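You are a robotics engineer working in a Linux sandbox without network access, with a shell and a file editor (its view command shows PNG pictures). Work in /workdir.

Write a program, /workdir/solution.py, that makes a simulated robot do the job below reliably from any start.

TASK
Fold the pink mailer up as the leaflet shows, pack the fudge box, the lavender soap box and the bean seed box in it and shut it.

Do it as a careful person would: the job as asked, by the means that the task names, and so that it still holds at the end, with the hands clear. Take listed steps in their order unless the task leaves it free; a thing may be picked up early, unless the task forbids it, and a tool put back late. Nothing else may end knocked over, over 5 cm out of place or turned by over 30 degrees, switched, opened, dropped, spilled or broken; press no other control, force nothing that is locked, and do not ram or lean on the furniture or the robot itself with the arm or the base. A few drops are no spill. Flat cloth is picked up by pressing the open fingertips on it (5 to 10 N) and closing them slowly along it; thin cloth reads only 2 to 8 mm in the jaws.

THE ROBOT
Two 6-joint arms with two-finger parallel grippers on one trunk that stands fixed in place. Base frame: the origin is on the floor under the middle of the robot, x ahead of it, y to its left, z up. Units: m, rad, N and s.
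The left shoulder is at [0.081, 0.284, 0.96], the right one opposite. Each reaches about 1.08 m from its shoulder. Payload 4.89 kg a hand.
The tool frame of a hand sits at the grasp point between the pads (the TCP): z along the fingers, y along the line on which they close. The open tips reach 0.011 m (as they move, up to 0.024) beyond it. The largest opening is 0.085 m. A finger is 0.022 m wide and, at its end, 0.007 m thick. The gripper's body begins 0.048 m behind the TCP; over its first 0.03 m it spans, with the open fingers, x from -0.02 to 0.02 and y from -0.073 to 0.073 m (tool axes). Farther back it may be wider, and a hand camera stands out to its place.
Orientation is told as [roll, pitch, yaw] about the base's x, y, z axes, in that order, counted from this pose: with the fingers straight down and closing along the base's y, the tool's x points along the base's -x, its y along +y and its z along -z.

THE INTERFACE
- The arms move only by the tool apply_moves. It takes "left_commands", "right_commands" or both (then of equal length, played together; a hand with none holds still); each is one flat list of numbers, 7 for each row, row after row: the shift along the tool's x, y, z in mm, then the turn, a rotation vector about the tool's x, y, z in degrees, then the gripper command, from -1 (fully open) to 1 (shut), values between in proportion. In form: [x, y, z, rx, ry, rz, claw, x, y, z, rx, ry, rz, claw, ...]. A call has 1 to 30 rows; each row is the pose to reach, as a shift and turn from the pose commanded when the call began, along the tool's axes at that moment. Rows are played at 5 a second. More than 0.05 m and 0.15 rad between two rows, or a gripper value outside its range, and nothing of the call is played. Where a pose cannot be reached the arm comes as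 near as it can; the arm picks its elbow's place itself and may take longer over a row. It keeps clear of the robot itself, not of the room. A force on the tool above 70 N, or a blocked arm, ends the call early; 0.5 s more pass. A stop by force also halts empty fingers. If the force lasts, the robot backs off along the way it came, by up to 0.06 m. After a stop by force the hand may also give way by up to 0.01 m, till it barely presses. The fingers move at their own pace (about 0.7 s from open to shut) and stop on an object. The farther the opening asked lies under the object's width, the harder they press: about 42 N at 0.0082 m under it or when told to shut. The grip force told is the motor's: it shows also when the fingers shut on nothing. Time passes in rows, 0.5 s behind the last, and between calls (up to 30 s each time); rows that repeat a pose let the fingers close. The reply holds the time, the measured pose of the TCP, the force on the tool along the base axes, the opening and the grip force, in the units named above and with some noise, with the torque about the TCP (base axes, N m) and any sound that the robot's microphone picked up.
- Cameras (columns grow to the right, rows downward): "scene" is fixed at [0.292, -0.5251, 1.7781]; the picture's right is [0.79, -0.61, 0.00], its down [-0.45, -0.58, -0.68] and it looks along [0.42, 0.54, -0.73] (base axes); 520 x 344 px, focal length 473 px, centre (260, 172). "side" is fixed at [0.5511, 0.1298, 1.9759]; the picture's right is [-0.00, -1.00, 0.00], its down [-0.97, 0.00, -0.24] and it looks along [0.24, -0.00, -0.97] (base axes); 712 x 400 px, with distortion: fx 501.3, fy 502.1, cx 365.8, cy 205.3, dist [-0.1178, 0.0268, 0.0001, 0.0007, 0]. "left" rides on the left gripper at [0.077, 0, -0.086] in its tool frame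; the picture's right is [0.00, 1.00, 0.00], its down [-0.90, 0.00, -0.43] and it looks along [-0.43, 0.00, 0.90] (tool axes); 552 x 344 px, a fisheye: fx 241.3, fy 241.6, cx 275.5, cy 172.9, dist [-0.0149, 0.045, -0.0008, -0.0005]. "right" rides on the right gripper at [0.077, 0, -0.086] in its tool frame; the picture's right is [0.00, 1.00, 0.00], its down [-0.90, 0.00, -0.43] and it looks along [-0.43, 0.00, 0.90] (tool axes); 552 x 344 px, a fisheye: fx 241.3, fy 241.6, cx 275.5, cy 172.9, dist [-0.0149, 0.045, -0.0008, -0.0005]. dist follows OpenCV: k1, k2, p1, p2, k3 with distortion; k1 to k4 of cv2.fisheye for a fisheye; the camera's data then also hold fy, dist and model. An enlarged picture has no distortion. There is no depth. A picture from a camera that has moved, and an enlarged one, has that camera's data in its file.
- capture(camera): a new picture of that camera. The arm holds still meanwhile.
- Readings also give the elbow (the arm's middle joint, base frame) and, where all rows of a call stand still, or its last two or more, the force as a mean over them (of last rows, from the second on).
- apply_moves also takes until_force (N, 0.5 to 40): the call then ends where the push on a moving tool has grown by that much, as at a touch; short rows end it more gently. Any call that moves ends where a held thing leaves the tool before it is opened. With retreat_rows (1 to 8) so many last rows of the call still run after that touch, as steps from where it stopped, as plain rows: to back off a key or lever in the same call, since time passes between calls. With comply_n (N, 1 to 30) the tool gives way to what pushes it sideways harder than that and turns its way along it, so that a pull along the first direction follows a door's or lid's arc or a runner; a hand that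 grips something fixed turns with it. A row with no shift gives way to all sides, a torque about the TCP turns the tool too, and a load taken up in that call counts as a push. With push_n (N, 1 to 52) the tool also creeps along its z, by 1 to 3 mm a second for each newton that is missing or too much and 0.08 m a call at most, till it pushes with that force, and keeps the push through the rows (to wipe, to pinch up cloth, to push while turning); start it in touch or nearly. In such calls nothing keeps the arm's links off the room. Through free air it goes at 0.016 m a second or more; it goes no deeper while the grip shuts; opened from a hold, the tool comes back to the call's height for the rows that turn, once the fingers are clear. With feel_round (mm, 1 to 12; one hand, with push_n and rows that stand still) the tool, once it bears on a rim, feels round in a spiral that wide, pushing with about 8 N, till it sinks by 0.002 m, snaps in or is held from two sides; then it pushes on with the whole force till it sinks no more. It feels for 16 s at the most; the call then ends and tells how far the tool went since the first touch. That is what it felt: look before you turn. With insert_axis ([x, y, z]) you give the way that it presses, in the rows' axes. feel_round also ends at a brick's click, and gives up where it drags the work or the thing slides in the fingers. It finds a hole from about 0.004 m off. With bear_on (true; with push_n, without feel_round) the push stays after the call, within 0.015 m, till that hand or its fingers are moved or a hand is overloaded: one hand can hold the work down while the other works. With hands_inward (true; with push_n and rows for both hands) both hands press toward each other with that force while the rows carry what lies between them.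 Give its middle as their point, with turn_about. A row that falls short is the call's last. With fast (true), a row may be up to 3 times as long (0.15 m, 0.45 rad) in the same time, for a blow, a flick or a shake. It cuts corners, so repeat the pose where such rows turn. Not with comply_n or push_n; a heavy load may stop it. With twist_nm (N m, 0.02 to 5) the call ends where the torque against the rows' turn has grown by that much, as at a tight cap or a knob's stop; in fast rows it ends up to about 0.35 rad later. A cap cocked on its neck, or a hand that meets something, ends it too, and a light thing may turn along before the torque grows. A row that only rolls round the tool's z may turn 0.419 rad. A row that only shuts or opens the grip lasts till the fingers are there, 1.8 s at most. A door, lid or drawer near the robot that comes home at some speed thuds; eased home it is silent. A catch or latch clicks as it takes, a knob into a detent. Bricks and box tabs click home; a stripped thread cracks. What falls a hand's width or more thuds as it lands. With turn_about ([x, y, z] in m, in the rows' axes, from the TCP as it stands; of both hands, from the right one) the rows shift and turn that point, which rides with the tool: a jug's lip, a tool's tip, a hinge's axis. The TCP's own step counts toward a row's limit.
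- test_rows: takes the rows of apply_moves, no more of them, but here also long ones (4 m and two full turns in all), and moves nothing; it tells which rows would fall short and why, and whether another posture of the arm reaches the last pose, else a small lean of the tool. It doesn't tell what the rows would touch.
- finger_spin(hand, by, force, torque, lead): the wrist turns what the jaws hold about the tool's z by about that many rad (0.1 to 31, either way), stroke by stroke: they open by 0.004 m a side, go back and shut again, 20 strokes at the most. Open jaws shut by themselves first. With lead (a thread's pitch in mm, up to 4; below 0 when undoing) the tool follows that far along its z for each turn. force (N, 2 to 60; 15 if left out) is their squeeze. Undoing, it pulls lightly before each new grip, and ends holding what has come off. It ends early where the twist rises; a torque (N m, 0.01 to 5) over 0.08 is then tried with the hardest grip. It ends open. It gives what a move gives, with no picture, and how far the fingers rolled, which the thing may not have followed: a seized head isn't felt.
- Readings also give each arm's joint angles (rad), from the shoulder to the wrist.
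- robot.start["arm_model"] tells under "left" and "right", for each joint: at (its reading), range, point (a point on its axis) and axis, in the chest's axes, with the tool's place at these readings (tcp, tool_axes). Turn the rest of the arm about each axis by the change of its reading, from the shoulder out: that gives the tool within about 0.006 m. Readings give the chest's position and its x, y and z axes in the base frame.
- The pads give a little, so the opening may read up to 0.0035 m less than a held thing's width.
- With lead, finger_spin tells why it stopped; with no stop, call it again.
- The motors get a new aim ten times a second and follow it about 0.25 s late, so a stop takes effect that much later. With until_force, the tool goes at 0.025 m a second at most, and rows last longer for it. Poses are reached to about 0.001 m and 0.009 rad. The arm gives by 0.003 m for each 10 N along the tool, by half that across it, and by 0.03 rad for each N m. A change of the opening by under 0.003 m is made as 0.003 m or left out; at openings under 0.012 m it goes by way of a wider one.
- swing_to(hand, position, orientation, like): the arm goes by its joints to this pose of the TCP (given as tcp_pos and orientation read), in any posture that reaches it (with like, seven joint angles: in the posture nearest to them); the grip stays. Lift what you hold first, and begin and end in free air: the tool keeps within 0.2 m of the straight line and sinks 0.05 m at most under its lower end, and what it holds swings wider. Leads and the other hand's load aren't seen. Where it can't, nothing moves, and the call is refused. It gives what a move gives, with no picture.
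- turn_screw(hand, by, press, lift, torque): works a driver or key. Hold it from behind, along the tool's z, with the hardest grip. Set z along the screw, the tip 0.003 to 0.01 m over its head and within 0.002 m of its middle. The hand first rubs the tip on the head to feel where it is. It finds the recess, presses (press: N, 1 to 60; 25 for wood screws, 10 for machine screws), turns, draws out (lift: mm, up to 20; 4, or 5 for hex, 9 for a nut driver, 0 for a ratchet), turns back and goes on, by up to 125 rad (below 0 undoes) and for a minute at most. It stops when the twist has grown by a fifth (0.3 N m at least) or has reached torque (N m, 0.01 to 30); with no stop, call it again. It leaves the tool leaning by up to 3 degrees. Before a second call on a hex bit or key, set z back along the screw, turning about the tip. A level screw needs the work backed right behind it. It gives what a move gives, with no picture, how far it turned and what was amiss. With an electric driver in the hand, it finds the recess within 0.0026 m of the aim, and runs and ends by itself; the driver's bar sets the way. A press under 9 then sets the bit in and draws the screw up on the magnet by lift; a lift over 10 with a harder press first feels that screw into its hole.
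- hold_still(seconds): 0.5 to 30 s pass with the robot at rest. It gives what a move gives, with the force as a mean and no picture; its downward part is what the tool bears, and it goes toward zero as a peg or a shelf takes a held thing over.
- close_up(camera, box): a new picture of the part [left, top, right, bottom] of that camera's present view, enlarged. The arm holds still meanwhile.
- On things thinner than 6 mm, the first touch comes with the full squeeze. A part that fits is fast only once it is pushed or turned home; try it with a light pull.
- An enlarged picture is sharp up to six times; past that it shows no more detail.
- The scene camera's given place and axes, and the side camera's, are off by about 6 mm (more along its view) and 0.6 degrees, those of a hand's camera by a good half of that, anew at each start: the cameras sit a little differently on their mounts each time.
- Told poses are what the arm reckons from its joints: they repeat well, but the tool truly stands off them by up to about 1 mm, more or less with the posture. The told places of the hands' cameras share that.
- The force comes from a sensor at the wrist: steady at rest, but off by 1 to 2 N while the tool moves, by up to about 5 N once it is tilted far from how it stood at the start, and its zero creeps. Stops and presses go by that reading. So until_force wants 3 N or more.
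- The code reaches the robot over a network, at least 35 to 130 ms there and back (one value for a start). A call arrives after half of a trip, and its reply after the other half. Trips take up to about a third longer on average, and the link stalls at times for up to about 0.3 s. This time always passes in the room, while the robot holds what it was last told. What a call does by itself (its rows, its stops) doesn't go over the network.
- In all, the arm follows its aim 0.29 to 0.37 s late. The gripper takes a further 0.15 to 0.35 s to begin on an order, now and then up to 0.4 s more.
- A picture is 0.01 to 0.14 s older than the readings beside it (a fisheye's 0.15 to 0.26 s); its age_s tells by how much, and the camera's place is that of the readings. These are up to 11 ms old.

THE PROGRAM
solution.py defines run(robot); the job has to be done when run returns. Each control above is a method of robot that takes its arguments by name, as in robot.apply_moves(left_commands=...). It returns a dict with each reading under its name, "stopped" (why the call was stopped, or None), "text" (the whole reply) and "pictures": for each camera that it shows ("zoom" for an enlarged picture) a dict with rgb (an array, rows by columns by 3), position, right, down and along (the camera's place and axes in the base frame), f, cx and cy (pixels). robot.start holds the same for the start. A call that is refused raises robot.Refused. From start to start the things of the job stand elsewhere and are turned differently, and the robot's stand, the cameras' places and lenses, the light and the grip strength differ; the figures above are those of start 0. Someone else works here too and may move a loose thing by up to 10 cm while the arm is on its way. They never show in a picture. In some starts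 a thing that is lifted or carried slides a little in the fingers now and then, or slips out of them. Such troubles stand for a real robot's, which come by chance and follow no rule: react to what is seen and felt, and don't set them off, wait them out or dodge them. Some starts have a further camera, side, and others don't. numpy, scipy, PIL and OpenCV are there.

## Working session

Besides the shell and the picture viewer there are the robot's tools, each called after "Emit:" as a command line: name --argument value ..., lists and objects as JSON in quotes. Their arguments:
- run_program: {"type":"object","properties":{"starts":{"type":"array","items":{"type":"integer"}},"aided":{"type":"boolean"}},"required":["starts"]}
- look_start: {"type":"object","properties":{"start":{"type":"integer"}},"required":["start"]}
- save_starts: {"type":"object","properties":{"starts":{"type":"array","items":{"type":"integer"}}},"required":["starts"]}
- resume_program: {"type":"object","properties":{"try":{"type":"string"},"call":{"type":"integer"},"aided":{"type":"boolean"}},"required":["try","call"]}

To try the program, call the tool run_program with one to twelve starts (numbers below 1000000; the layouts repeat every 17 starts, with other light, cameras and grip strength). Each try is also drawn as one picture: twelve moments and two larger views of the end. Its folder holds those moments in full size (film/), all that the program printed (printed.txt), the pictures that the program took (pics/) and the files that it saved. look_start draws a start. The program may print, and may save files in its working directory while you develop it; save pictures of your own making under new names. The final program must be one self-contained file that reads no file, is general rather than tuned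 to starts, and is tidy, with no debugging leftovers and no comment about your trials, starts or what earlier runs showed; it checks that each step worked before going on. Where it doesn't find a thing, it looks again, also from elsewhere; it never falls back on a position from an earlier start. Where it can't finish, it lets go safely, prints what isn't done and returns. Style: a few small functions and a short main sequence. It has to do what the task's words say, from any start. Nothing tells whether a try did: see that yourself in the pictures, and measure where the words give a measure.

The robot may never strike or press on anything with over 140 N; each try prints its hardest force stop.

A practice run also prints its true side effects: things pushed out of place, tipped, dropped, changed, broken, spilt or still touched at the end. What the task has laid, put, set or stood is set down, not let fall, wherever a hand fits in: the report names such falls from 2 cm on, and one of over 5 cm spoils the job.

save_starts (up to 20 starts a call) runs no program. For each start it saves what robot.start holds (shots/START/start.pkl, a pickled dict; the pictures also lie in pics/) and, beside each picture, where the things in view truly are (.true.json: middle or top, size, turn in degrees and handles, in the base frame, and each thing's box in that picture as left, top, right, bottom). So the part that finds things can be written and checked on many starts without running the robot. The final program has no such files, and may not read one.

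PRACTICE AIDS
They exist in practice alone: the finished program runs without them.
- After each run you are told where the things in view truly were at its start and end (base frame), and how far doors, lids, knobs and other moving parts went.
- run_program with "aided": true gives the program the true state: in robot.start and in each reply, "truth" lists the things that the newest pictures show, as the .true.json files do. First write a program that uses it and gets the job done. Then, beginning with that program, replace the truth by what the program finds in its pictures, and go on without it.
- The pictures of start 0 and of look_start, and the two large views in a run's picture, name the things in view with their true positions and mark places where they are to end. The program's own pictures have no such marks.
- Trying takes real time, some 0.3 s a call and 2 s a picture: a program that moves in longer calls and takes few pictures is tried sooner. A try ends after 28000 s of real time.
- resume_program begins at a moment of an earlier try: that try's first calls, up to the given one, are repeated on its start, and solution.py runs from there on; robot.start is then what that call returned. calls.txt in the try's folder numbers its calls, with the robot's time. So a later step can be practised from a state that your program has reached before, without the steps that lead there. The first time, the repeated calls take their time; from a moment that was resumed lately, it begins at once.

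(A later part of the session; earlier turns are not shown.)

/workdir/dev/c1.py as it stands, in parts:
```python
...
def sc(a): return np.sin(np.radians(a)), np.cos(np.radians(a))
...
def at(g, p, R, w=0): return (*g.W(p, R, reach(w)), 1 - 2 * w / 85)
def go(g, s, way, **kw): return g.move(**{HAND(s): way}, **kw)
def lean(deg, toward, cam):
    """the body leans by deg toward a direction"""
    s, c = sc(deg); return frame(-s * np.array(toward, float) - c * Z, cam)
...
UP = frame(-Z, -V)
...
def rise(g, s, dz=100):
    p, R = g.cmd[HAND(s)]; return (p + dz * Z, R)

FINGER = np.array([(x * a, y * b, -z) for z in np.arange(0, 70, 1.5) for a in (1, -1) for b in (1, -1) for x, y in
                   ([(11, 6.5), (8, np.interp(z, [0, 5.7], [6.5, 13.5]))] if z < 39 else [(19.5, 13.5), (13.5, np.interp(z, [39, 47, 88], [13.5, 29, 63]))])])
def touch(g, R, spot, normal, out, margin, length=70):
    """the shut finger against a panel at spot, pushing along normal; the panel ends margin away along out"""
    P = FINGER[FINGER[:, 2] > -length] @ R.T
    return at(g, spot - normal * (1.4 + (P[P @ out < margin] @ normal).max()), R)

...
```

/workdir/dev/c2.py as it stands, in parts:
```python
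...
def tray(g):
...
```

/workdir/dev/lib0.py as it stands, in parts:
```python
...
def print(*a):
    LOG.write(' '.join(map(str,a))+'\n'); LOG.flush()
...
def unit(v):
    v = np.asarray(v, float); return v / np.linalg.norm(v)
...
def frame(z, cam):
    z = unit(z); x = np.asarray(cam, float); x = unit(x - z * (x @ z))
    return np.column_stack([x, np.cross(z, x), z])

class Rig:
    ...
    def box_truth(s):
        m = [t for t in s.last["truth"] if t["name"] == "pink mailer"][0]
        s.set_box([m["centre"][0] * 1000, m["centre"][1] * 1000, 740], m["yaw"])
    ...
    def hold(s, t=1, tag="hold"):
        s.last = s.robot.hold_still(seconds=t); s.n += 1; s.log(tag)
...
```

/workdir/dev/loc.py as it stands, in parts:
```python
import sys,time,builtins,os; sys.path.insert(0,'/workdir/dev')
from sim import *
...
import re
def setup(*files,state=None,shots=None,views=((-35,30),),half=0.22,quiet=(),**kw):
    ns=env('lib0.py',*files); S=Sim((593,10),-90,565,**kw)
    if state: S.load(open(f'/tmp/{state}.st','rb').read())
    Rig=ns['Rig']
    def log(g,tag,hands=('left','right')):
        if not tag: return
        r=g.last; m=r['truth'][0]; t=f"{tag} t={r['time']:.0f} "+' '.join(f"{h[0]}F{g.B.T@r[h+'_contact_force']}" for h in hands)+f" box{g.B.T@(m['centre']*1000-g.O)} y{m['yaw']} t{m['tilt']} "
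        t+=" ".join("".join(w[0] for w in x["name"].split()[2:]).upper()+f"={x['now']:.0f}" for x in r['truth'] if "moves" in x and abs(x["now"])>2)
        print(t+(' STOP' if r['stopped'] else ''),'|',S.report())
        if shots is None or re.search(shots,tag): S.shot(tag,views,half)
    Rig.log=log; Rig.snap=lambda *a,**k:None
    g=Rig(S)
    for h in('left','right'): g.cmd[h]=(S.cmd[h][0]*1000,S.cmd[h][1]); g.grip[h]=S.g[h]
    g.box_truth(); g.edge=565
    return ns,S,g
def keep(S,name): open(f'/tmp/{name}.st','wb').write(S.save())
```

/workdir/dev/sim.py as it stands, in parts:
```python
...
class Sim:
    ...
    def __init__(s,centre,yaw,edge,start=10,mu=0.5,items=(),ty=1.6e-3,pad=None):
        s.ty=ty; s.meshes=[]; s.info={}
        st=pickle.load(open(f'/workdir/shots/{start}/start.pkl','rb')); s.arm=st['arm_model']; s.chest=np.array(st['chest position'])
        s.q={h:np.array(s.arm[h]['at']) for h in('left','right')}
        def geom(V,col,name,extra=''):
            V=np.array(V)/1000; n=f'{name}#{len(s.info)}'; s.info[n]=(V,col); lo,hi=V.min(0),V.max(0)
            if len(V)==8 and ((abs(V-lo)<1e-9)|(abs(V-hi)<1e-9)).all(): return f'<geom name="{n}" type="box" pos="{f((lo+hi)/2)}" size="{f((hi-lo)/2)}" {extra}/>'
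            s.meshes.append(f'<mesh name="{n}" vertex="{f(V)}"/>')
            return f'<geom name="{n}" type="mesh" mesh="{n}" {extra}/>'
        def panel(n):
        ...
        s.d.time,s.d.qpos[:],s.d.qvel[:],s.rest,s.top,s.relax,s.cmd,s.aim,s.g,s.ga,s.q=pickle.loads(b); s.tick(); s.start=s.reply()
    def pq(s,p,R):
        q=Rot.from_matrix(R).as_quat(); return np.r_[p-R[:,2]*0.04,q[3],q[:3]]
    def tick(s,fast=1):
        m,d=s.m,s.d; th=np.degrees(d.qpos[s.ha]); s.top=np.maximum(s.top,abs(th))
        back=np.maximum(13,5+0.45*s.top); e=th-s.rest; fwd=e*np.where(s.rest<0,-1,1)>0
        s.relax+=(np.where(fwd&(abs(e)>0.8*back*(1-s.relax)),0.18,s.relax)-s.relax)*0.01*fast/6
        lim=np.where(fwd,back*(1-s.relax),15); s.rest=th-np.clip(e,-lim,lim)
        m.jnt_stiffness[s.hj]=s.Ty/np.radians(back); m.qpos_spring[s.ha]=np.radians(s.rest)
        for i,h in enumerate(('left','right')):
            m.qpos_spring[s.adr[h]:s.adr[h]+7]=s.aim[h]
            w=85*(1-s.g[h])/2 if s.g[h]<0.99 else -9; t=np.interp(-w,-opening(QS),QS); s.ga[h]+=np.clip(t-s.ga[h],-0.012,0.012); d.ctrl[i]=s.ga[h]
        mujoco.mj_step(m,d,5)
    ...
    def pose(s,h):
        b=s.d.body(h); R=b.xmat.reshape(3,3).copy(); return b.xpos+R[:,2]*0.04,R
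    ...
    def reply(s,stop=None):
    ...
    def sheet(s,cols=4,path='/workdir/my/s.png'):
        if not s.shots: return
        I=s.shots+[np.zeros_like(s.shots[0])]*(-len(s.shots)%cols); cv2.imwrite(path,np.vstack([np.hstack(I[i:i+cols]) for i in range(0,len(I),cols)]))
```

View /workdir/runs/026_start10/film.png

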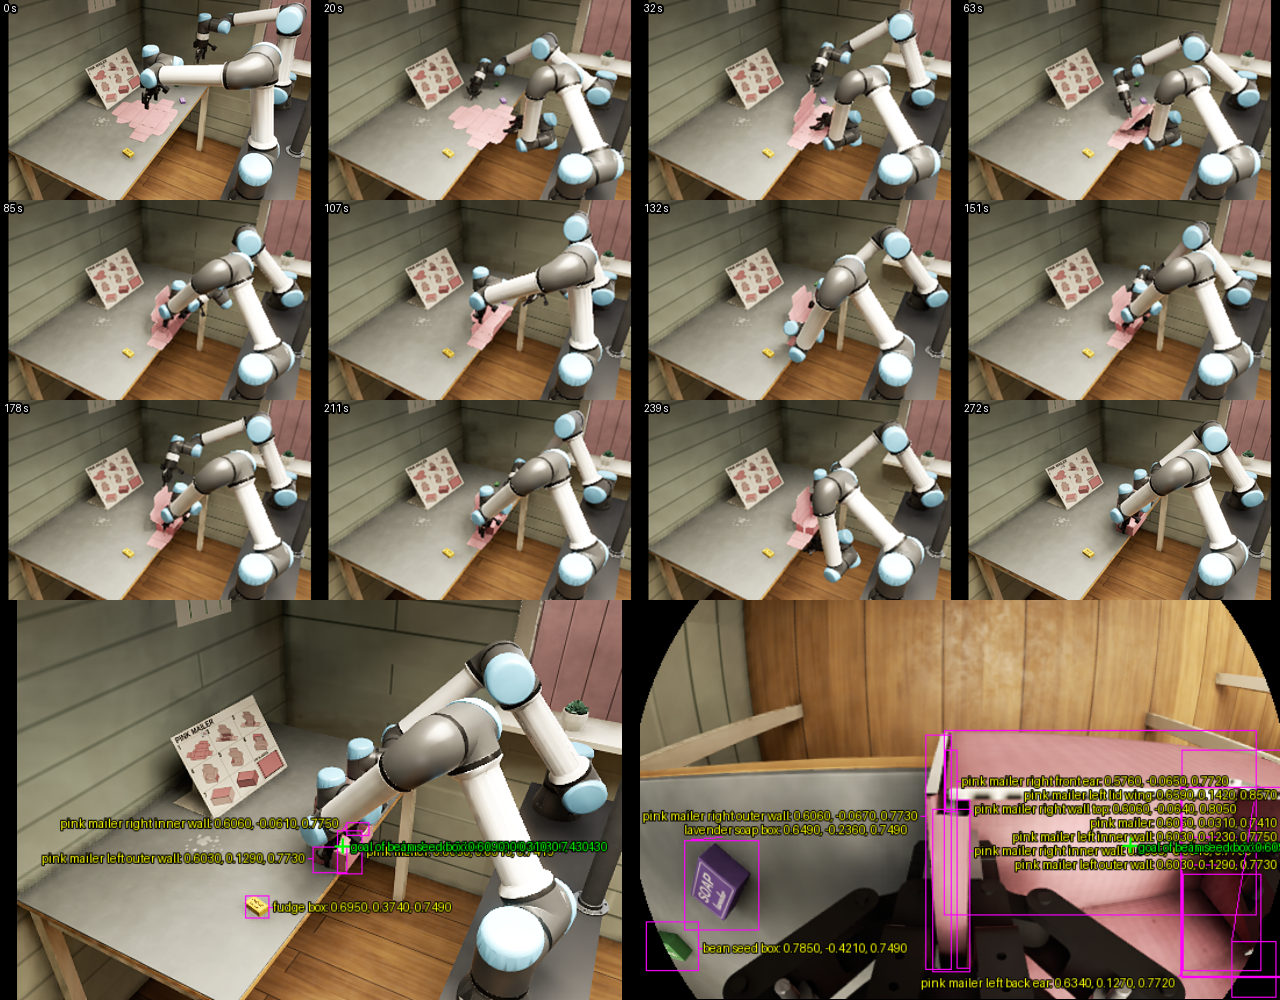

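```bash
cd /workdir/dev; python3 - <<'EOF'
s=open('sim.py').read()
s=s.replace("""        for i,h in enumerate(('left','right')):
            m.qpos_spring""","""        for n,a in s.fixed.items():
            i=s.hn.index(n); m.jnt_stiffness[s.hj[i]]=8; m.qpos_spring[s.ha[i]]=np.radians(a)
        for i,h in enumerate(('left','right')):
            m.qpos_spring""")
s=s.replace("s.ty=ty; s.meshes=[]","s.fixed={}; s.ty=ty; s.meshes=[]")
s=s.replace("    def pq(s,p,R):","""    def tray(s,pose=True):
        A={'front wall':88,'back wall':88}
        for n in('left','right'): A.update({n+' front ear':89.5,n+' back ear':89.5,n+' outer wall':90,n+' wall top':88,n+' inner wall':92})
        for n,a in A.items():
            s.fixed[n]=a
            if pose: s.d.qpos[s.ha[s.hn.index(n)]]=np.radians(a)
        for _ in range(50): s.tick()
        s.start=s.reply()
    def pq(s,p,R):""")
open('sim.py','w').write(s)
s=open('loc.py').read()
s=s.replace("quiet=(),**kw):","quiet=(),pose=((593,10),-90,565),tray=False,**kw):").replace("S=Sim((593,10),-90,565,**kw)","S=Sim(*pose,**kw)")
s=s.replace("    Rig=ns['Rig']","    if tray: S.tray(not state)\n    Rig=ns['Rig']")
s=s.replace("""if "moves" in x and abs(x["now"])>2)""","""if "moves" in x and abs(x["now"])>2 and x["name"][12:] not in S.fixed)""")
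s=s.replace("g.box_truth(); g.edge=565","g.box_truth(); g.edge=pose[2]")
open('loc.py','w').write(s)
EOF
cat > c3.py <<'EOF'
LID_V = 56.5
def one_finger(R, side):
    """points of the finger on the given side, from the middle of its pad's end"""
    P = FINGER @ R.T
    return np.vstack([P[P @ side > 0], np.outer([11, -11], R[:, 0])])

def grasp_wall(g, s, v=-15, z=25, w=5):
    go(g, s, [at(g, [s * 94.8, v, 90], UP, 30), at(g, [s * 94.8, v, z], UP, 30)])
    go(g, s, [at(g, [s * 94.8, v, z], UP, w)] * 2 + [at(g, [s * 94.8, v, z - 5], UP, w)], tag="wall held")

def release_wall(g, s, v=-15, z=25):
    go(g, s, [at(g, [s * 94.8, v, z], UP, 5)]); go(g, s, [at(g, [s * 94.8, v, z], UP, 30)] * 2 + [at(g, [s * 94.8, v, 110], UP, 30)], tag="wall free")

def wing(g, s, z=100, w_end=3):
    R = lean(55, s * U, -Z); P = one_finger(R, -V); P = P[P @ R[:, 2] > -25]
    def roll(a, w, r=32):
        sa, ca = sc(a); e, o = s * ca * U - sa * V, s * sa * U + ca * V
        return at(g, np.array([86.8 * s, LID_V + 1.5, z]) + r * e + o * (1.4 + (-P @ o).max()) + V * w / 2, R, w)
    go(g, s, [at(g, [s * 210, 0, 150], R), at(g, [s * 210, 100, 130], R), roll(-25, 0)], tag="wing ready")
    go(g, s, [roll(a, w) for a, w in ((0, 0), (25, 10), (50, 30), (75, 50), (100, 60))], step=10, tag="wing100")
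    go(g, s, [roll(a, w) for a, w in ((120, 55), (140, 40), (155, 25))], step=6, tag="wing155")
    go(g, s, [at(g, [s * 62, LID_V + 1, z], R, w) for w in (14, w_end, w_end)], step=6, tag="wing pinch")

def wing_off(g, s, z=100):
    R = lean(55, s * U, -Z)
    go(g, s, [at(g, [s * 62, LID_V + 1, z], R, 20)] * 2 + [at(g, [s * 80, LID_V - 15, z + 5], R, 60), at(g, [s * 110, LID_V - 15, z + 15], R, 60), at(g, [s * 200, LID_V - 15, z + 60], R, 60)], step=12, tag="wing off")

def tuck(g, s, top=150, dwell=3):
    R = lean(25, s * U, -V)
    def push(a, r=42):
        sa, ca = sc(a); out = ca * Z - sa * V
        return touch(g, R, np.array([s * 25, LID_V + 3, 168.8]) + r * out, -ca * V - sa * Z, out, 55.5 - r, 45)
    go(g, s, [at(g, [s * 180, 120, 200], R), at(g, [s * 25, 120, 200], R), push(-15)], tag="tuck ready")
    go(g, s, [push(a) for a in range(0, 91, 15)], step=10, tag="tuck90")
    go(g, s, [push(a) for a in np.linspace(105, top, 4)], step=10, tag="tuck top")
    g.hold(dwell)
    go(g, s, [push(a) for a in (130, 110, 90, 70)] + [at(g, [s * 150, 0, 230], R)], step=15, tag="tuck off")

def hold_rim(g, s):
    R = lean(28, s * U, s * U)
    go(g, s, [at(g, [s * 130, 0, 120], R, 60), at(g, [s * 100, 0, 75], R, 60)])
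    go(g, s, [at(g, [s * 97.5, 0, 66 - 12], R, 60)], step=5, tag="rim held")

def corner(g, s, lam, tau, tilt, a, b, u=20):
    """jaws astride the lid's front corner: one tip on the lid, a from the corner, the other on the tuck, b from it"""
    dl = sc(lam)[1] * Z - sc(lam)[0] * V; nl = sc(lam)[1] * V + sc(lam)[0] * Z
    dt = sc(lam + tau)[1] * Z - sc(lam + tau)[0] * V; nt = sc(lam + tau)[1] * V + sc(lam + tau)[0] * Z
    c = np.array([s * u, 56.2, 64.4]) + 104.5 * dl
    A, Bq = c - a * dl + 1.4 * nl, c + b * dt + 1.4 * nt
    if tilt is None:
        y = unit(A - Bq); w = np.linalg.norm(A - Bq); R = frame(np.cross(y, U) * -np.sign(np.cross(y, U)[2]), s * U)
    else:
        R = lean(tilt, -V, s * U); w = b; y = R[:, 1] * np.sign(R[1, 1])
    return at(g, A - y * w / 2, R, w)

def shut(g, s, start=-5):
    go(g, s, [at(g, [s * 150, 30, 230], lean(-10, -V, s * U), 85), at(g, [s * 20, 45, 200], lean(-10, -V, s * U), 85), corner(g, s, start - 8, 0, -10, 22, 85)], tag="astride")
    go(g, s, [corner(g, s, l, 0, t, 25, 85) for l, t in ((10, -10), (25, -5), (38, 3))], step=10, tag="lid38")
    go(g, s, [corner(g, s, l, t, None, 45, 38) for l, t in ((45, 85), (50, 100), (55, 112))], step=5, tag="lid55")
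    go(g, s, [corner(g, s, l, 112, None, 45, 38) for l in (60, 64)], step=4, tag="lid64")
    go(g, s, [corner(g, s, l, 0, t, 40, 75) for l, t in ((65, 10), (72, 0))], step=4, tag="lid72")
EOF
cat > /tmp/t2.py <<'EOF'
import sys; sys.path.insert(0,'/workdir/dev')
from loc import *
ns,S,g=setup('c1.py','c2.py','c3.py',pose=((690,10),-90,570),tray=True,pad=0.8,shots='wing100|pinch|tuck90|tuck top|tuck off|astride|lid',views=((-60,20),))
globals().update(ns)
try:
    grasp_wall(g,-1); wing(g,1); release_wall(g,-1); wing(g,-1); g.hold(8); wing_off(g,-1); tuck(g,-1); wing_off(g,1); keep(S,'flaps')
    g.box_truth(); hold_rim(g,-1); shut(g,1)
except Exception as e: print('EXC',repr(e))
S.sheet(4)
EOF
time python3 /tmp/t2.py | cut -c1-330
```

```text
wall held t=4 lF[4.7 0.1 9.3] box[ 0.9 -0.   1.4] y-90.0 t0  | base~LinnerW:127 Lfront ear~LouterW:3 Lfront ear~LinnerW:29 Lback ear~LouterW:2 Lback ear~LinnerW:31 LouterW~Lpad:24 LinnerW~Lpad:27
wing ready t=8 rF[0. 0. 0.] box[1.  0.4 1.4] y-90.0 t0  | base~LinnerW:145 Lfront ear~LinnerW:34 Lback ear~LinnerW:38 LouterW~Lpad:47 LinnerW~Lpad:44 Lfront ear~LouterW:3 Lback ear~LouterW:3
wing100 t=11 rF[8.3 4.4 1.8] box[-2.1 -4.1  3. ] y-91.6 t1 L=5 RLW=88 | base~LinnerW:83 Lfront ear~LinnerW:7 Lback ear~LinnerW:7 LouterW~Lpad:29 LinnerW~Lpad:24 Lback ear~LouterW:7 Rbacking~Rlid wing:5 Lbackbox~lid:1 Lfront ear~LouterW:5 Rlid wing~Rpad:8
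wing155 t=12 rF[ 4.3 -1.4  1.1] box[-1.4  2.   3.3] y-88.9 t1 RLW=143 | base~LinnerW:7 Lfront ear~LouterW:10 Lbackbox~lid:1 Rlid wing~Rpad:9 Lback ear~LouterW:8 LouterW~Lpad:28 LinnerW~Lpad:22 lid~Rpad:2
wing pinch t=13 rF[ 0.4 -0.7 -0.2] box[0.3 0.8 2.7] y-89.8 t0 RLW=178 | base~LinnerW:5 Lfront ear~LouterW:1 lid~Rpad:5 Rlid wing~Rpad:7 Lback ear~LouterW:2 LouterW~Lpad:24 LinnerW~Lpad:22
wall free t=16 lF[0. 0. 0.] box[-1.3  2.6  2.6] y-90.7 t0 RLW=178 | base~LinnerW:2 lid~Rpad:5 Rlid wing~Rpad:6 LouterW~Lpad:24 LinnerW~Lpad:23
wing ready t=20 lF[-1.5  0.1  0.4] box[-1.1  2.8  2.4] y-90.8 t0 RLW=178 | lid~Rpad:5 Rlid wing~Rpad:5 Lcoupler~Llid wing:2
wing100 t=22 lF[-19.3   0.7   0.9] box[ 22.  -15.5   2.2] y-75.8 t0 RLW=180 LLW=5 | lid~Rpad:50 Rlid wing~Rpad:11 Lcoupler~Llid wing:16 Lbacking~Llid wing:10
wing155 t=24 lF[-55.   -6.2   7.8] box[ 32.7 -10.5   3.4] y-78.1 t1 RLW=180 LLW=5 | lid~Rpad:55 Rlid wing~Rpad:12 Lcoupler~Llid wing:44 Lbacking~Llid wing:13 Lfollower~Llid wing:16
wing pinch t=25 lF[-28.6  -1.3   0.6] box[37.1 -5.   2.5] y-86.4 t0 RLW=180 LLW=18 | lid~Rpad:57 Rlid wing~Rpad:14 Lcoupler~Llid wing:48 Lbacking~Llid wing:33 Lfollower~Llid wing:13 lid~Rpalm:10 Rlid wing~Rpalm:6
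hold t=33 lF[-28.3  -1.2   0.1] rF[28.2  1.2 -0.4] box[37.2 -4.4  2. ] y-86.4 t0 RLW=180 LLW=19 | 
wing off t=37 lF[0. 0. 0.] box[23.3  2.1  1.7] y-90.3 t0 RLW=179 LLW=24 | lid~Rpalm:10 lid~Rpad:45 Rlid wing~Rpalm:7 Rlid wing~Rpad:13 Lcoupler~Llid wing:24 Lbacking~Llid wing:18 Llid wing~Lpad:9 lid~Rlink:10 Rlid wing~Rlink:6
tuck ready t=41 lF[0. 0. 0.] box[23.3  2.   1.6] y-90.3 t0 RLW=179 LLW=24 | lid~Rpad:4 Rlid wing~Rpalm:1 Rlid wing~Rpad:3 lid~Rpalm:0
tuck90 t=44 lF[1.5 1.2 7. ] box[27.3  2.3  1.7] y-85.5 t0 L=7 T=76 RLW=180 LLW=24 | lid~Rpad:20 Rlid wing~Rpad:16 Rlid wing~Rpalm:1 Lpad~tuck:8 lid~Rpalm:2
tuck top t=45 lF[ 3.8  0.2 13.2] box[21.  -7.4 17.6] y-93.6 t17 L=23 T=121 RLW=179 LLW=24 | lid~Rpad:31 Lpad~tuck:48 Rlid wing~Rpad:12 lid~Rpalm:1 Rlid wing~Rpalm:0 Rcoupler~tuck:11 lid~Rlink:6 Rlid wing~Rlink:4
hold t=48 lF[-2.6 -0.  24.5] rF[ 0.9  2.5 -7.8] box[20.3 -7.7 20.8] y-94.3 t19 L=26 T=124 RLW=180 LLW=24 | 
tuck off t=52 lF[0. 0. 0.] box[24.1 -4.9  8.3] y-90.4 t6 L=9 T=70 RLW=179 LLW=24 | lid~Rpad:21 Lpad~tuck:19 Rcoupler~tuck:8 Rlid wing~Rpad:7
wing off t=55 rF[0. 0. 0.] box[22.8 21.2  1.4] y-91.4 t0 L=10 T=70 RLW=109 LLW=24 | lid~Rpad:3 Rlid wing~Rpad:3
rim held t=62 lF[-0.3 -0.1  0.2] box[25.4  6.4  1.4] y-84.6 t0 L=13 T=70 RLW=109 LLW=25 | Llid wing~Lpad:78 Llid wing~Lwall top:158 base~LinnerW:1 Lfront ear~LouterW:18 Lback ear~LouterW:24 Llid wing~Lpalm:1
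astride t=65 rF[ 0.5 -0.4  1.3] box[25.2  7.9  1.4] y-85.4 t0 L=16 T=85 RLW=109 LLW=25 | Llid wing~Lpalm:1 Rpad~tuck:1
lid38 t=68 rF[0.  0.4 0.6] box[ 24.9 -32.6   1.4] y-89.7 t0 L=16 T=70 RLW=109 LLW=24 | Rpad~tuck:1 Llid wing~Lpalm:1 lid~Rpad:1
lid55 t=70 rF[-0.  -0.5 19.7] box[ 24.7 -35.3  10.9] y-90.2 t10 L=31 T=87 RLW=109 LLW=23 | lid~Rpad:19 Rlink~tuck:48 lid~Rlink:54 Llid wing~Lwall top:5 Llid wing~Lpalm:1
lid64 t=72 rF[ 1.4 -1.4 26.4] box[ 24.6 -34.6  12.2] y-90.6 t11 L=43 T=90 RLW=109 LLW=14 | lid~Rlink:65 lid~Rpad:18 Rlink~tuck:56 Llid wing~Lwall top:17 Llid wing~Lpalm:7
lid72 t=73 rF[ 0.4  9.7 33.5] box[ 25.  -34.5   1.3] y-92.2 t0 L=18 T=84 RLW=109 LLW=24 | lid~Rlink:37 lid~Rpad:35 Rlink~tuck:28 Llid wing~Lwall top:12 Llid wing~Lpalm:6 Llid wing~Llink:7 backW~Rwall top:1 backW~Lwall top:1 Rpalm~tuck:1
real	0m6.421s
user	0m6.371s
sys	0m0.125s
```

```bash
cd /workdir/dev; cat > c3.py <<'EOF'
LID_V = 56.3
def one_finger(R, side):
    """points of the finger on the given side, from the middle of its pad's end"""
    P = FINGER @ R.T
    return np.vstack([P[P @ side > 0], np.outer([11, -11], R[:, 0])])

def hold_base(g, s, u=25):
    RH = lean(12, -V, -V)
    go(g, s, [at(g, [s * 150, -40, 130], RH, 70), at(g, [s * u, -25, 110], RH, 70), at(g, [s * u, -8, 12], RH, 70)]); go(g, s, [at(g, [s * u, -8, -10], RH, 70)], step=6, tag="press")
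def free_base(g, s, u=25):
    RH = lean(12, -V, -V)
    go(g, s, [at(g, [s * u, -8, 12], RH, 70), at(g, [s * u, -25, 110], RH, 70), at(g, [s * 180, -40, 130], RH, 70)])

def wing(g, s, z=102, dwell=4):
    R = lean(55, s * U, -Z); P = one_finger(R, -V); P = P[P @ R[:, 2] > -25]
    def roll(a, w, r=32):
        sa, ca = sc(a); e, o = s * ca * U - sa * V, s * sa * U + ca * V
        return at(g, np.array([86.8 * s, LID_V + 1.5, z]) + r * e + o * (1.4 + (-P @ o).max()) + V * w / 2, R, w)
    go(g, s, [at(g, [s * 210, 0, 150], R), at(g, [s * 210, 100, 130], R), roll(-25, 0)], tag="wing ready")
    go(g, s, [roll(a, w) for a, w in ((0, 0), (25, 10), (50, 30), (75, 50), (100, 60))], step=10, tag="wing100")
    go(g, s, [roll(a, w) for a, w in ((120, 55), (140, 40), (155, 25))], step=6, tag="wing155")
    go(g, s, [at(g, [s * 62, LID_V - 0.5, z], R, w) for w in (14, 8, 8)], step=6, tag="wing pinch")
    g.hold(dwell)
    go(g, s, [roll(a, w) for a, w in ((155, 25), (135, 45), (110, 60), (80, 60))] + [at(g, [s * 200, LID_V - 15, z + 60], R, 60)], step=15, tag="wing off")

def hold_rim(g, s):
    R = lean(28, s * U, s * U)
    go(g, s, [at(g, [s * 140, -8, 120], R, 55), at(g, [s * 100, -8, 75], R, 55)])
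    go(g, s, [at(g, [s * 97.5, -8, 66 - 12], R, 55)], step=5, tag="rim held")
def free_rim(g, s):
    R = lean(28, s * U, s * U)
    go(g, s, [at(g, [s * 101, -8, 75], R, 55), at(g, [s * 170, -8, 130], R, 55)], step=20, tag="rim free")

def lid_corner(lam, u=0):
    return np.array([u, LID_V, 64.4]) + 104.5 * (sc(lam)[1] * Z - sc(lam)[0] * V)

def tuck(g, s, back=-52, dwell=5):
    def hold(lam, tilt, w=0, r=14):
        R = lean(tilt, -V, s * U)
        return at(g, lid_corner(lam, s * 25) - r * R[:, 2], R, w)
    go(g, s, [hold(-2, 0, 60, 110), hold(-2, 0, 60, 30), hold(-2, 0, 30)], tag="tuck ready")
    go(g, s, [hold(-2, 0)] * 2, tag="tuck held")
    go(g, s, [hold(-2 + (back + 2) * k, 58 * k) for k in np.linspace(0.1, 1, 10)], step=10, turn=5, tag="tuck top")
    g.hold(dwell)
    go(g, s, [hold(back + (-25 - back) * k, 58 - 22 * k) for k in np.linspace(0.2, 1, 5)], step=10, turn=5, tag="tuck back")
    go(g, s, [hold(-25, 36, 40)] * 2 + [hold(-25, 36, 40, 90)], tag="tuck off")

def astride(g, s, lam, tau, a, b, away=0):
    """jaws astride the lid's front corner: one tip on the lid, a from the corner, the other on the tuck, b from it"""
    c = lid_corner(lam, s * 15); (sl, cl), (st, ct) = sc(lam), sc(lam + tau)
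    A, Bq = c - a * (cl * Z - sl * V) + 1.4 * (cl * V + sl * Z), c + b * (ct * Z - st * V) + 1.4 * (ct * V + st * Z)
    R = frame(np.cross(A - Bq, U), s * U)
    return at(g, (A + Bq) / 2 - away * R[:, 2], R, np.linalg.norm(A - Bq))

def lid_up(g, s):
    R = lean(25, s * U, s * U)
    def push(lam, r=80):
        sl, cl = sc(lam); out = cl * Z - sl * V
        return touch(g, R, np.array([s * 15, LID_V, 64.4]) + r * out, -cl * V - sl * Z, out, 104.5 - r, 45)
    go(g, s, [at(g, [s * 170, 60, 200], R), at(g, [s * 170, 170, 140], R), push(-50)], tag="behind lid")
    go(g, s, [push(l) for l in range(-35, 71, 15)], step=14, tag="lid70")
    g.hold(2)
    go(g, s, [push(l) for l in (55, 40, 25)] + [at(g, [s * 15, 60, 200], R)], tag="lid back")

def shut(g, s):
    go(g, s, [astride(g, s, 36, 62, 45, 36, 45), astride(g, s, 36, 62, 45, 36)], step=20, tag="astride")
    go(g, s, [astride(g, s, l, t, 45, 36) for l, t in ((42, 75), (48, 95), (52, 111))], step=5, turn=5, tag="lid52")
    go(g, s, [astride(g, s, l, 111, 45, 36) for l in (58, 62, 66)], step=4, tag="lid66")
    R = astride(g, s, 66, 111, 45, 36)[1]; R = g.B.T @ R
    def tip(lam, tilt, w):
        R = lean(tilt, -V, s * U); sl, cl = sc(lam); y = R[:, 1] * np.sign(R[1, 1])
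        return at(g, lid_corner(lam, s * 15) - 45 * (cl * Z - sl * V) + 1.4 * (cl * V + sl * Z) - y * w / 2, R, w)
    go(g, s, [tip(l, t, w) for l, t, w in ((68, 25, 70), (74, 14, 80), (82, 3, 80), (88, -3, 80))], step=4, turn=5, tag="lid88")
    go(g, s, [tip(92, -3, 80)], step=2, tag="lid92")
EOF
cat > /tmp/t2.py <<'EOF'
import sys; sys.path.insert(0,'/workdir/dev')
from loc import *
ns,S,g=setup('c1.py','c2.py','c3.py',pose=((690,10),-90,570),tray=True,pad=0.8,shots='pinch|tuck top|tuck off|astride|lid',views=((-75,15),))
globals().update(ns)
try:
    hold_base(g,1); wing(g,-1); free_base(g,1); hold_base(g,-1); wing(g,1); free_base(g,-1); hold_rim(g,-1); tuck(g,1); keep(S,'flaps')
    g.box_truth(); lid_up(g,1); shut(g,1); go(g,1,[rise(g,1)],tag='lid free')
except Exception as e: print('EXC',repr(e))
S.sheet(4)
EOF
time python3 /tmp/t2.py | cut -c1-330
```

```text
press t=5 rF[-0.2 -0.1 38.4] box[ 2.5 -0.   1.3] y-89.5 t0  | Rcoupler~RinnerW:1 base~Rpad:38
wing ready t=10 lF[0. 0. 0.] box[ 2.5 -0.   1.3] y-89.5 t0  | base~Rpad:38 Rcoupler~RinnerW:1
wing100 t=12 lF[-6.1  2.   0.5] box[ 2.6 -0.1  1.3] y-89.5 t0 L=5 LLW=92 | base~Rpad:38 Rcoupler~RinnerW:1 Lbacking~Llid wing:5 Llid wing~Lpad:6
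wing155 t=14 lF[-4.6 -1.4  0.2] box[ 2.8 -0.1  1.3] y-89.5 t0 L=-3 LLW=145 | base~Rpad:38 Llid wing~Lpad:7 Rcoupler~RinnerW:1
wing pinch t=15 lF[ 2.8 -1.3 -0.1] box[ 2.7 -0.1  1.3] y-89.5 t0 LLW=169 | base~Rpad:38 Lpad~lid:5 Llid wing~Lpad:7 Rcoupler~RinnerW:1
hold t=19 lF[ 2.5 -1.2 -0. ] rF[-0.1 -0.  37.6] box[ 2.7 -0.   1.3] y-89.5 t0 LLW=169 | 
wing off t=22 lF[0. 0. 0.] box[ 2.8 -0.   1.3] y-89.5 t0 LLW=99 | base~Rpad:38 Lpad~lid:1 Llid wing~Lpad:4 Rcoupler~RinnerW:1
press t=30 lF[ 1.1 -1.5 39.8] box[-0.8 -0.5  1.3] y-90.1 t0 LLW=99 | base~Rpad:34 Rcoupler~RinnerW:1 base~LinnerW:94 Lfront ear~LouterW:3 Lfront ear~LinnerW:31 Lback ear~LouterW:4 Lback ear~LinnerW:35 Lcoupler~Lwall top:39 base~Lpad:67 Lcoupler~LinnerW:28
wing ready t=34 rF[0. 0. 0.] box[-0.9 -0.4  1.3] y-90.2 t0 LLW=99 | base~LinnerW:80 base~Lpad:38 Lfront ear~LouterW:1 Lfront ear~LinnerW:14 Lback ear~LouterW:1 Lback ear~LinnerW:16 Lcoupler~LinnerW:22
wing100 t=37 rF[6.6 2.1 0.3] box[-1.1 -0.5  1.3] y-90.3 t0 L=5 RLW=95 LLW=99 | base~LinnerW:29 base~Lpad:41 Lfront ear~LinnerW:5 Lback ear~LinnerW:8 Lcoupler~LinnerW:12 Rbacking~Rlid wing:6 Rlid wing~Rpad:7
wing155 t=38 rF[ 4.5 -1.5  0.4] box[-1.4 -0.4  1.3] y-90.3 t0 L=-3 RLW=148 LLW=99 | base~LinnerW:30 base~Lpad:38 Lfront ear~LinnerW:4 Rlid wing~Rpad:7 Lback ear~LinnerW:6 Lcoupler~LinnerW:8
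wing pinch t=39 rF[-3.6 -1.3  0.1] box[-1.4 -0.4  1.3] y-90.3 t0 RLW=170 LLW=99 | base~LinnerW:31 base~Lpad:38 Lfront ear~LinnerW:4 Rlid wing~Rpad:5 Lback ear~LinnerW:5 Lcoupler~LinnerW:7 lid~Rpad:4
hold t=43 lF[ 2.7 -1.  37.9] rF[-3.2 -1.2  0.2] box[-1.4 -0.4  1.3] y-90.3 t0 RLW=170 LLW=99 | 
wing off t=46 rF[0. 0. 0.] box[-1.5 -0.3  1.3] y-90.4 t0 RLW=99 LLW=99 | base~LinnerW:32 base~Lpad:38 Lfront ear~LinnerW:4 lid~Rpad:2 Rlid wing~Rpad:4 Lback ear~LinnerW:4 Lcoupler~LinnerW:5
rim held t=53 lF[-5.5  0.4 31. ] box[-1.6 -0.3  1.4] y-90.4 t0 RLW=99 LLW=99 | base~LinnerW:41 base~Lpad:34 Lfront ear~LinnerW:3 Lback ear~LinnerW:4 Lcoupler~LinnerW:4 Lpad~Lwall top:30
tuck ready t=56 rF[0. 0. 0.] box[-1.2 -0.2  1.4] y-90.3 t0 RLW=99 LLW=99 | base~LinnerW:43 Lpad~Lwall top:30
tuck held t=57 rF[ 0.2 -0.2  1. ] box[-0.9  0.2  1.4] y-90.1 t0 RLW=99 LLW=99 | base~LinnerW:43 Lpad~Lwall top:29 Rpad~tuck:226
tuck top t=61 rF[ 0.5 -2.   4.3] box[-0.1  0.9  1.3] y-89.8 t0 L=-44 T=107 RLW=99 LLW=99 | base~LinnerW:46 Rpad~tuck:451 Lpad~Lwall top:29 Rlink~tuck:52 Rfollower~tuck:59
hold t=66 lF[-6.9  0.3 27.5] rF[-0.1  4.7  9.6] box[-0.1  0.9  1.3] y-89.8 t0 L=-45 T=106 RLW=99 LLW=99 | 
tuck back t=68 rF[ 0.6 -0.7 -3. ] box[ 3.5 -0.2  3.8] y-90.6 t1 L=-20 T=58 RLW=99 LLW=99 | base~LinnerW:47 Rpad~tuck:520 Rlink~tuck:60 Rfollower~tuck:62 Lpad~Lwall top:35
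tuck off t=70 rF[0. 0. 0.] box[ 3.9 -0.2  3.2] y-90.5 t1 L=-23 T=61 RLW=99 LLW=99 | base~LinnerW:33 Rpad~tuck:34 Lpad~Lwall top:25
behind lid t=73 rF[ 0.6  0.8 -0.2] box[-3.6  2.   1.4] y-88.0 t0 L=-16 T=61 RLW=99 LLW=99 | base~LinnerW:67 Lpad~Lwall top:28 lid~Rcoupler:47 Rcoupler~tuck:1 backW~Rwall top:4 backW~RinnerW:2 backW~Lwall top:5 backW~LinnerW:2
lid70 t=77 rF[1.3 2.7 1.9] box[-2.3  1.   1.4] y-88.9 t0 L=67 T=61 RLW=99 LLW=99 | base~LinnerW:60 lid~Rcoupler:2 Lpad~Lwall top:26 Rcoupler~tuck:2 lid~Rbacking:3 lid~Rpad:3
hold t=79 lF[-8.5 -2.1 23.2] rF[1.4 2.6 2. ] box[-2.2  1.   1.4] y-89.0 t0 L=67 T=61 RLW=99 LLW=99 | 
lid back t=81 rF[0. 0. 0.] box[-1.8  1.   1.4] y-89.0 t0 L=38 T=61 RLW=99 LLW=99 | base~LinnerW:53 lid~Rpad:3 Lpad~Lwall top:24
astride t=83 rF[0.  0.  0.1] box[-1.3  1.   1.4] y-89.0 t0 L=39 T=61 RLW=99 LLW=99 | base~LinnerW:51 Lpad~Lwall top:24
lid52 t=85 rF[ 1.1 -5.4  3.4] box[-0.8  1.4  1.4] y-88.9 t0 L=59 T=99 RLW=99 LLW=99 | base~LinnerW:49 lid~Rpad:8 Lpad~Lwall top:24 Rpad~tuck:6
lid66 t=87 rF[ 1.7 -5.7  2.6] box[-0.4  2.   1.4] y-88.7 t0 L=72 T=99 RLW=99 LLW=99 | base~LinnerW:47 Rpad~tuck:6 Lpad~Lwall top:23
lid88 t=90 rF[0.9 0.7 4.1] box[0.  2.  1.4] y-88.8 t0 L=87 T=91 RLW=99 LLW=99 | base~LinnerW:46 frontW~tuck:6 Rpad~tuck:4 Lpad~Lwall top:23 lid~Rpad:8
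lid92 t=91 rF[1.2 0.3 4.3] box[0.2 2.  1.4] y-88.8 t0 L=92 T=87 RLW=99 LLW=99 | base~LinnerW:46 frontW~tuck:3 lid~Rpad:5 Lpad~Lwall top:22
lid free t=92 rF[0. 0. 0.] box[0.4 1.9 1.4] y-88.8 t0 L=92 T=87 RLW=99 LLW=99 | base~LinnerW:46 frontW~tuck:2 lid~Rpad:1 Lpad~Lwall top:22
real	0m6.571s
user	0m6.607s
sys	0m0.110s
```

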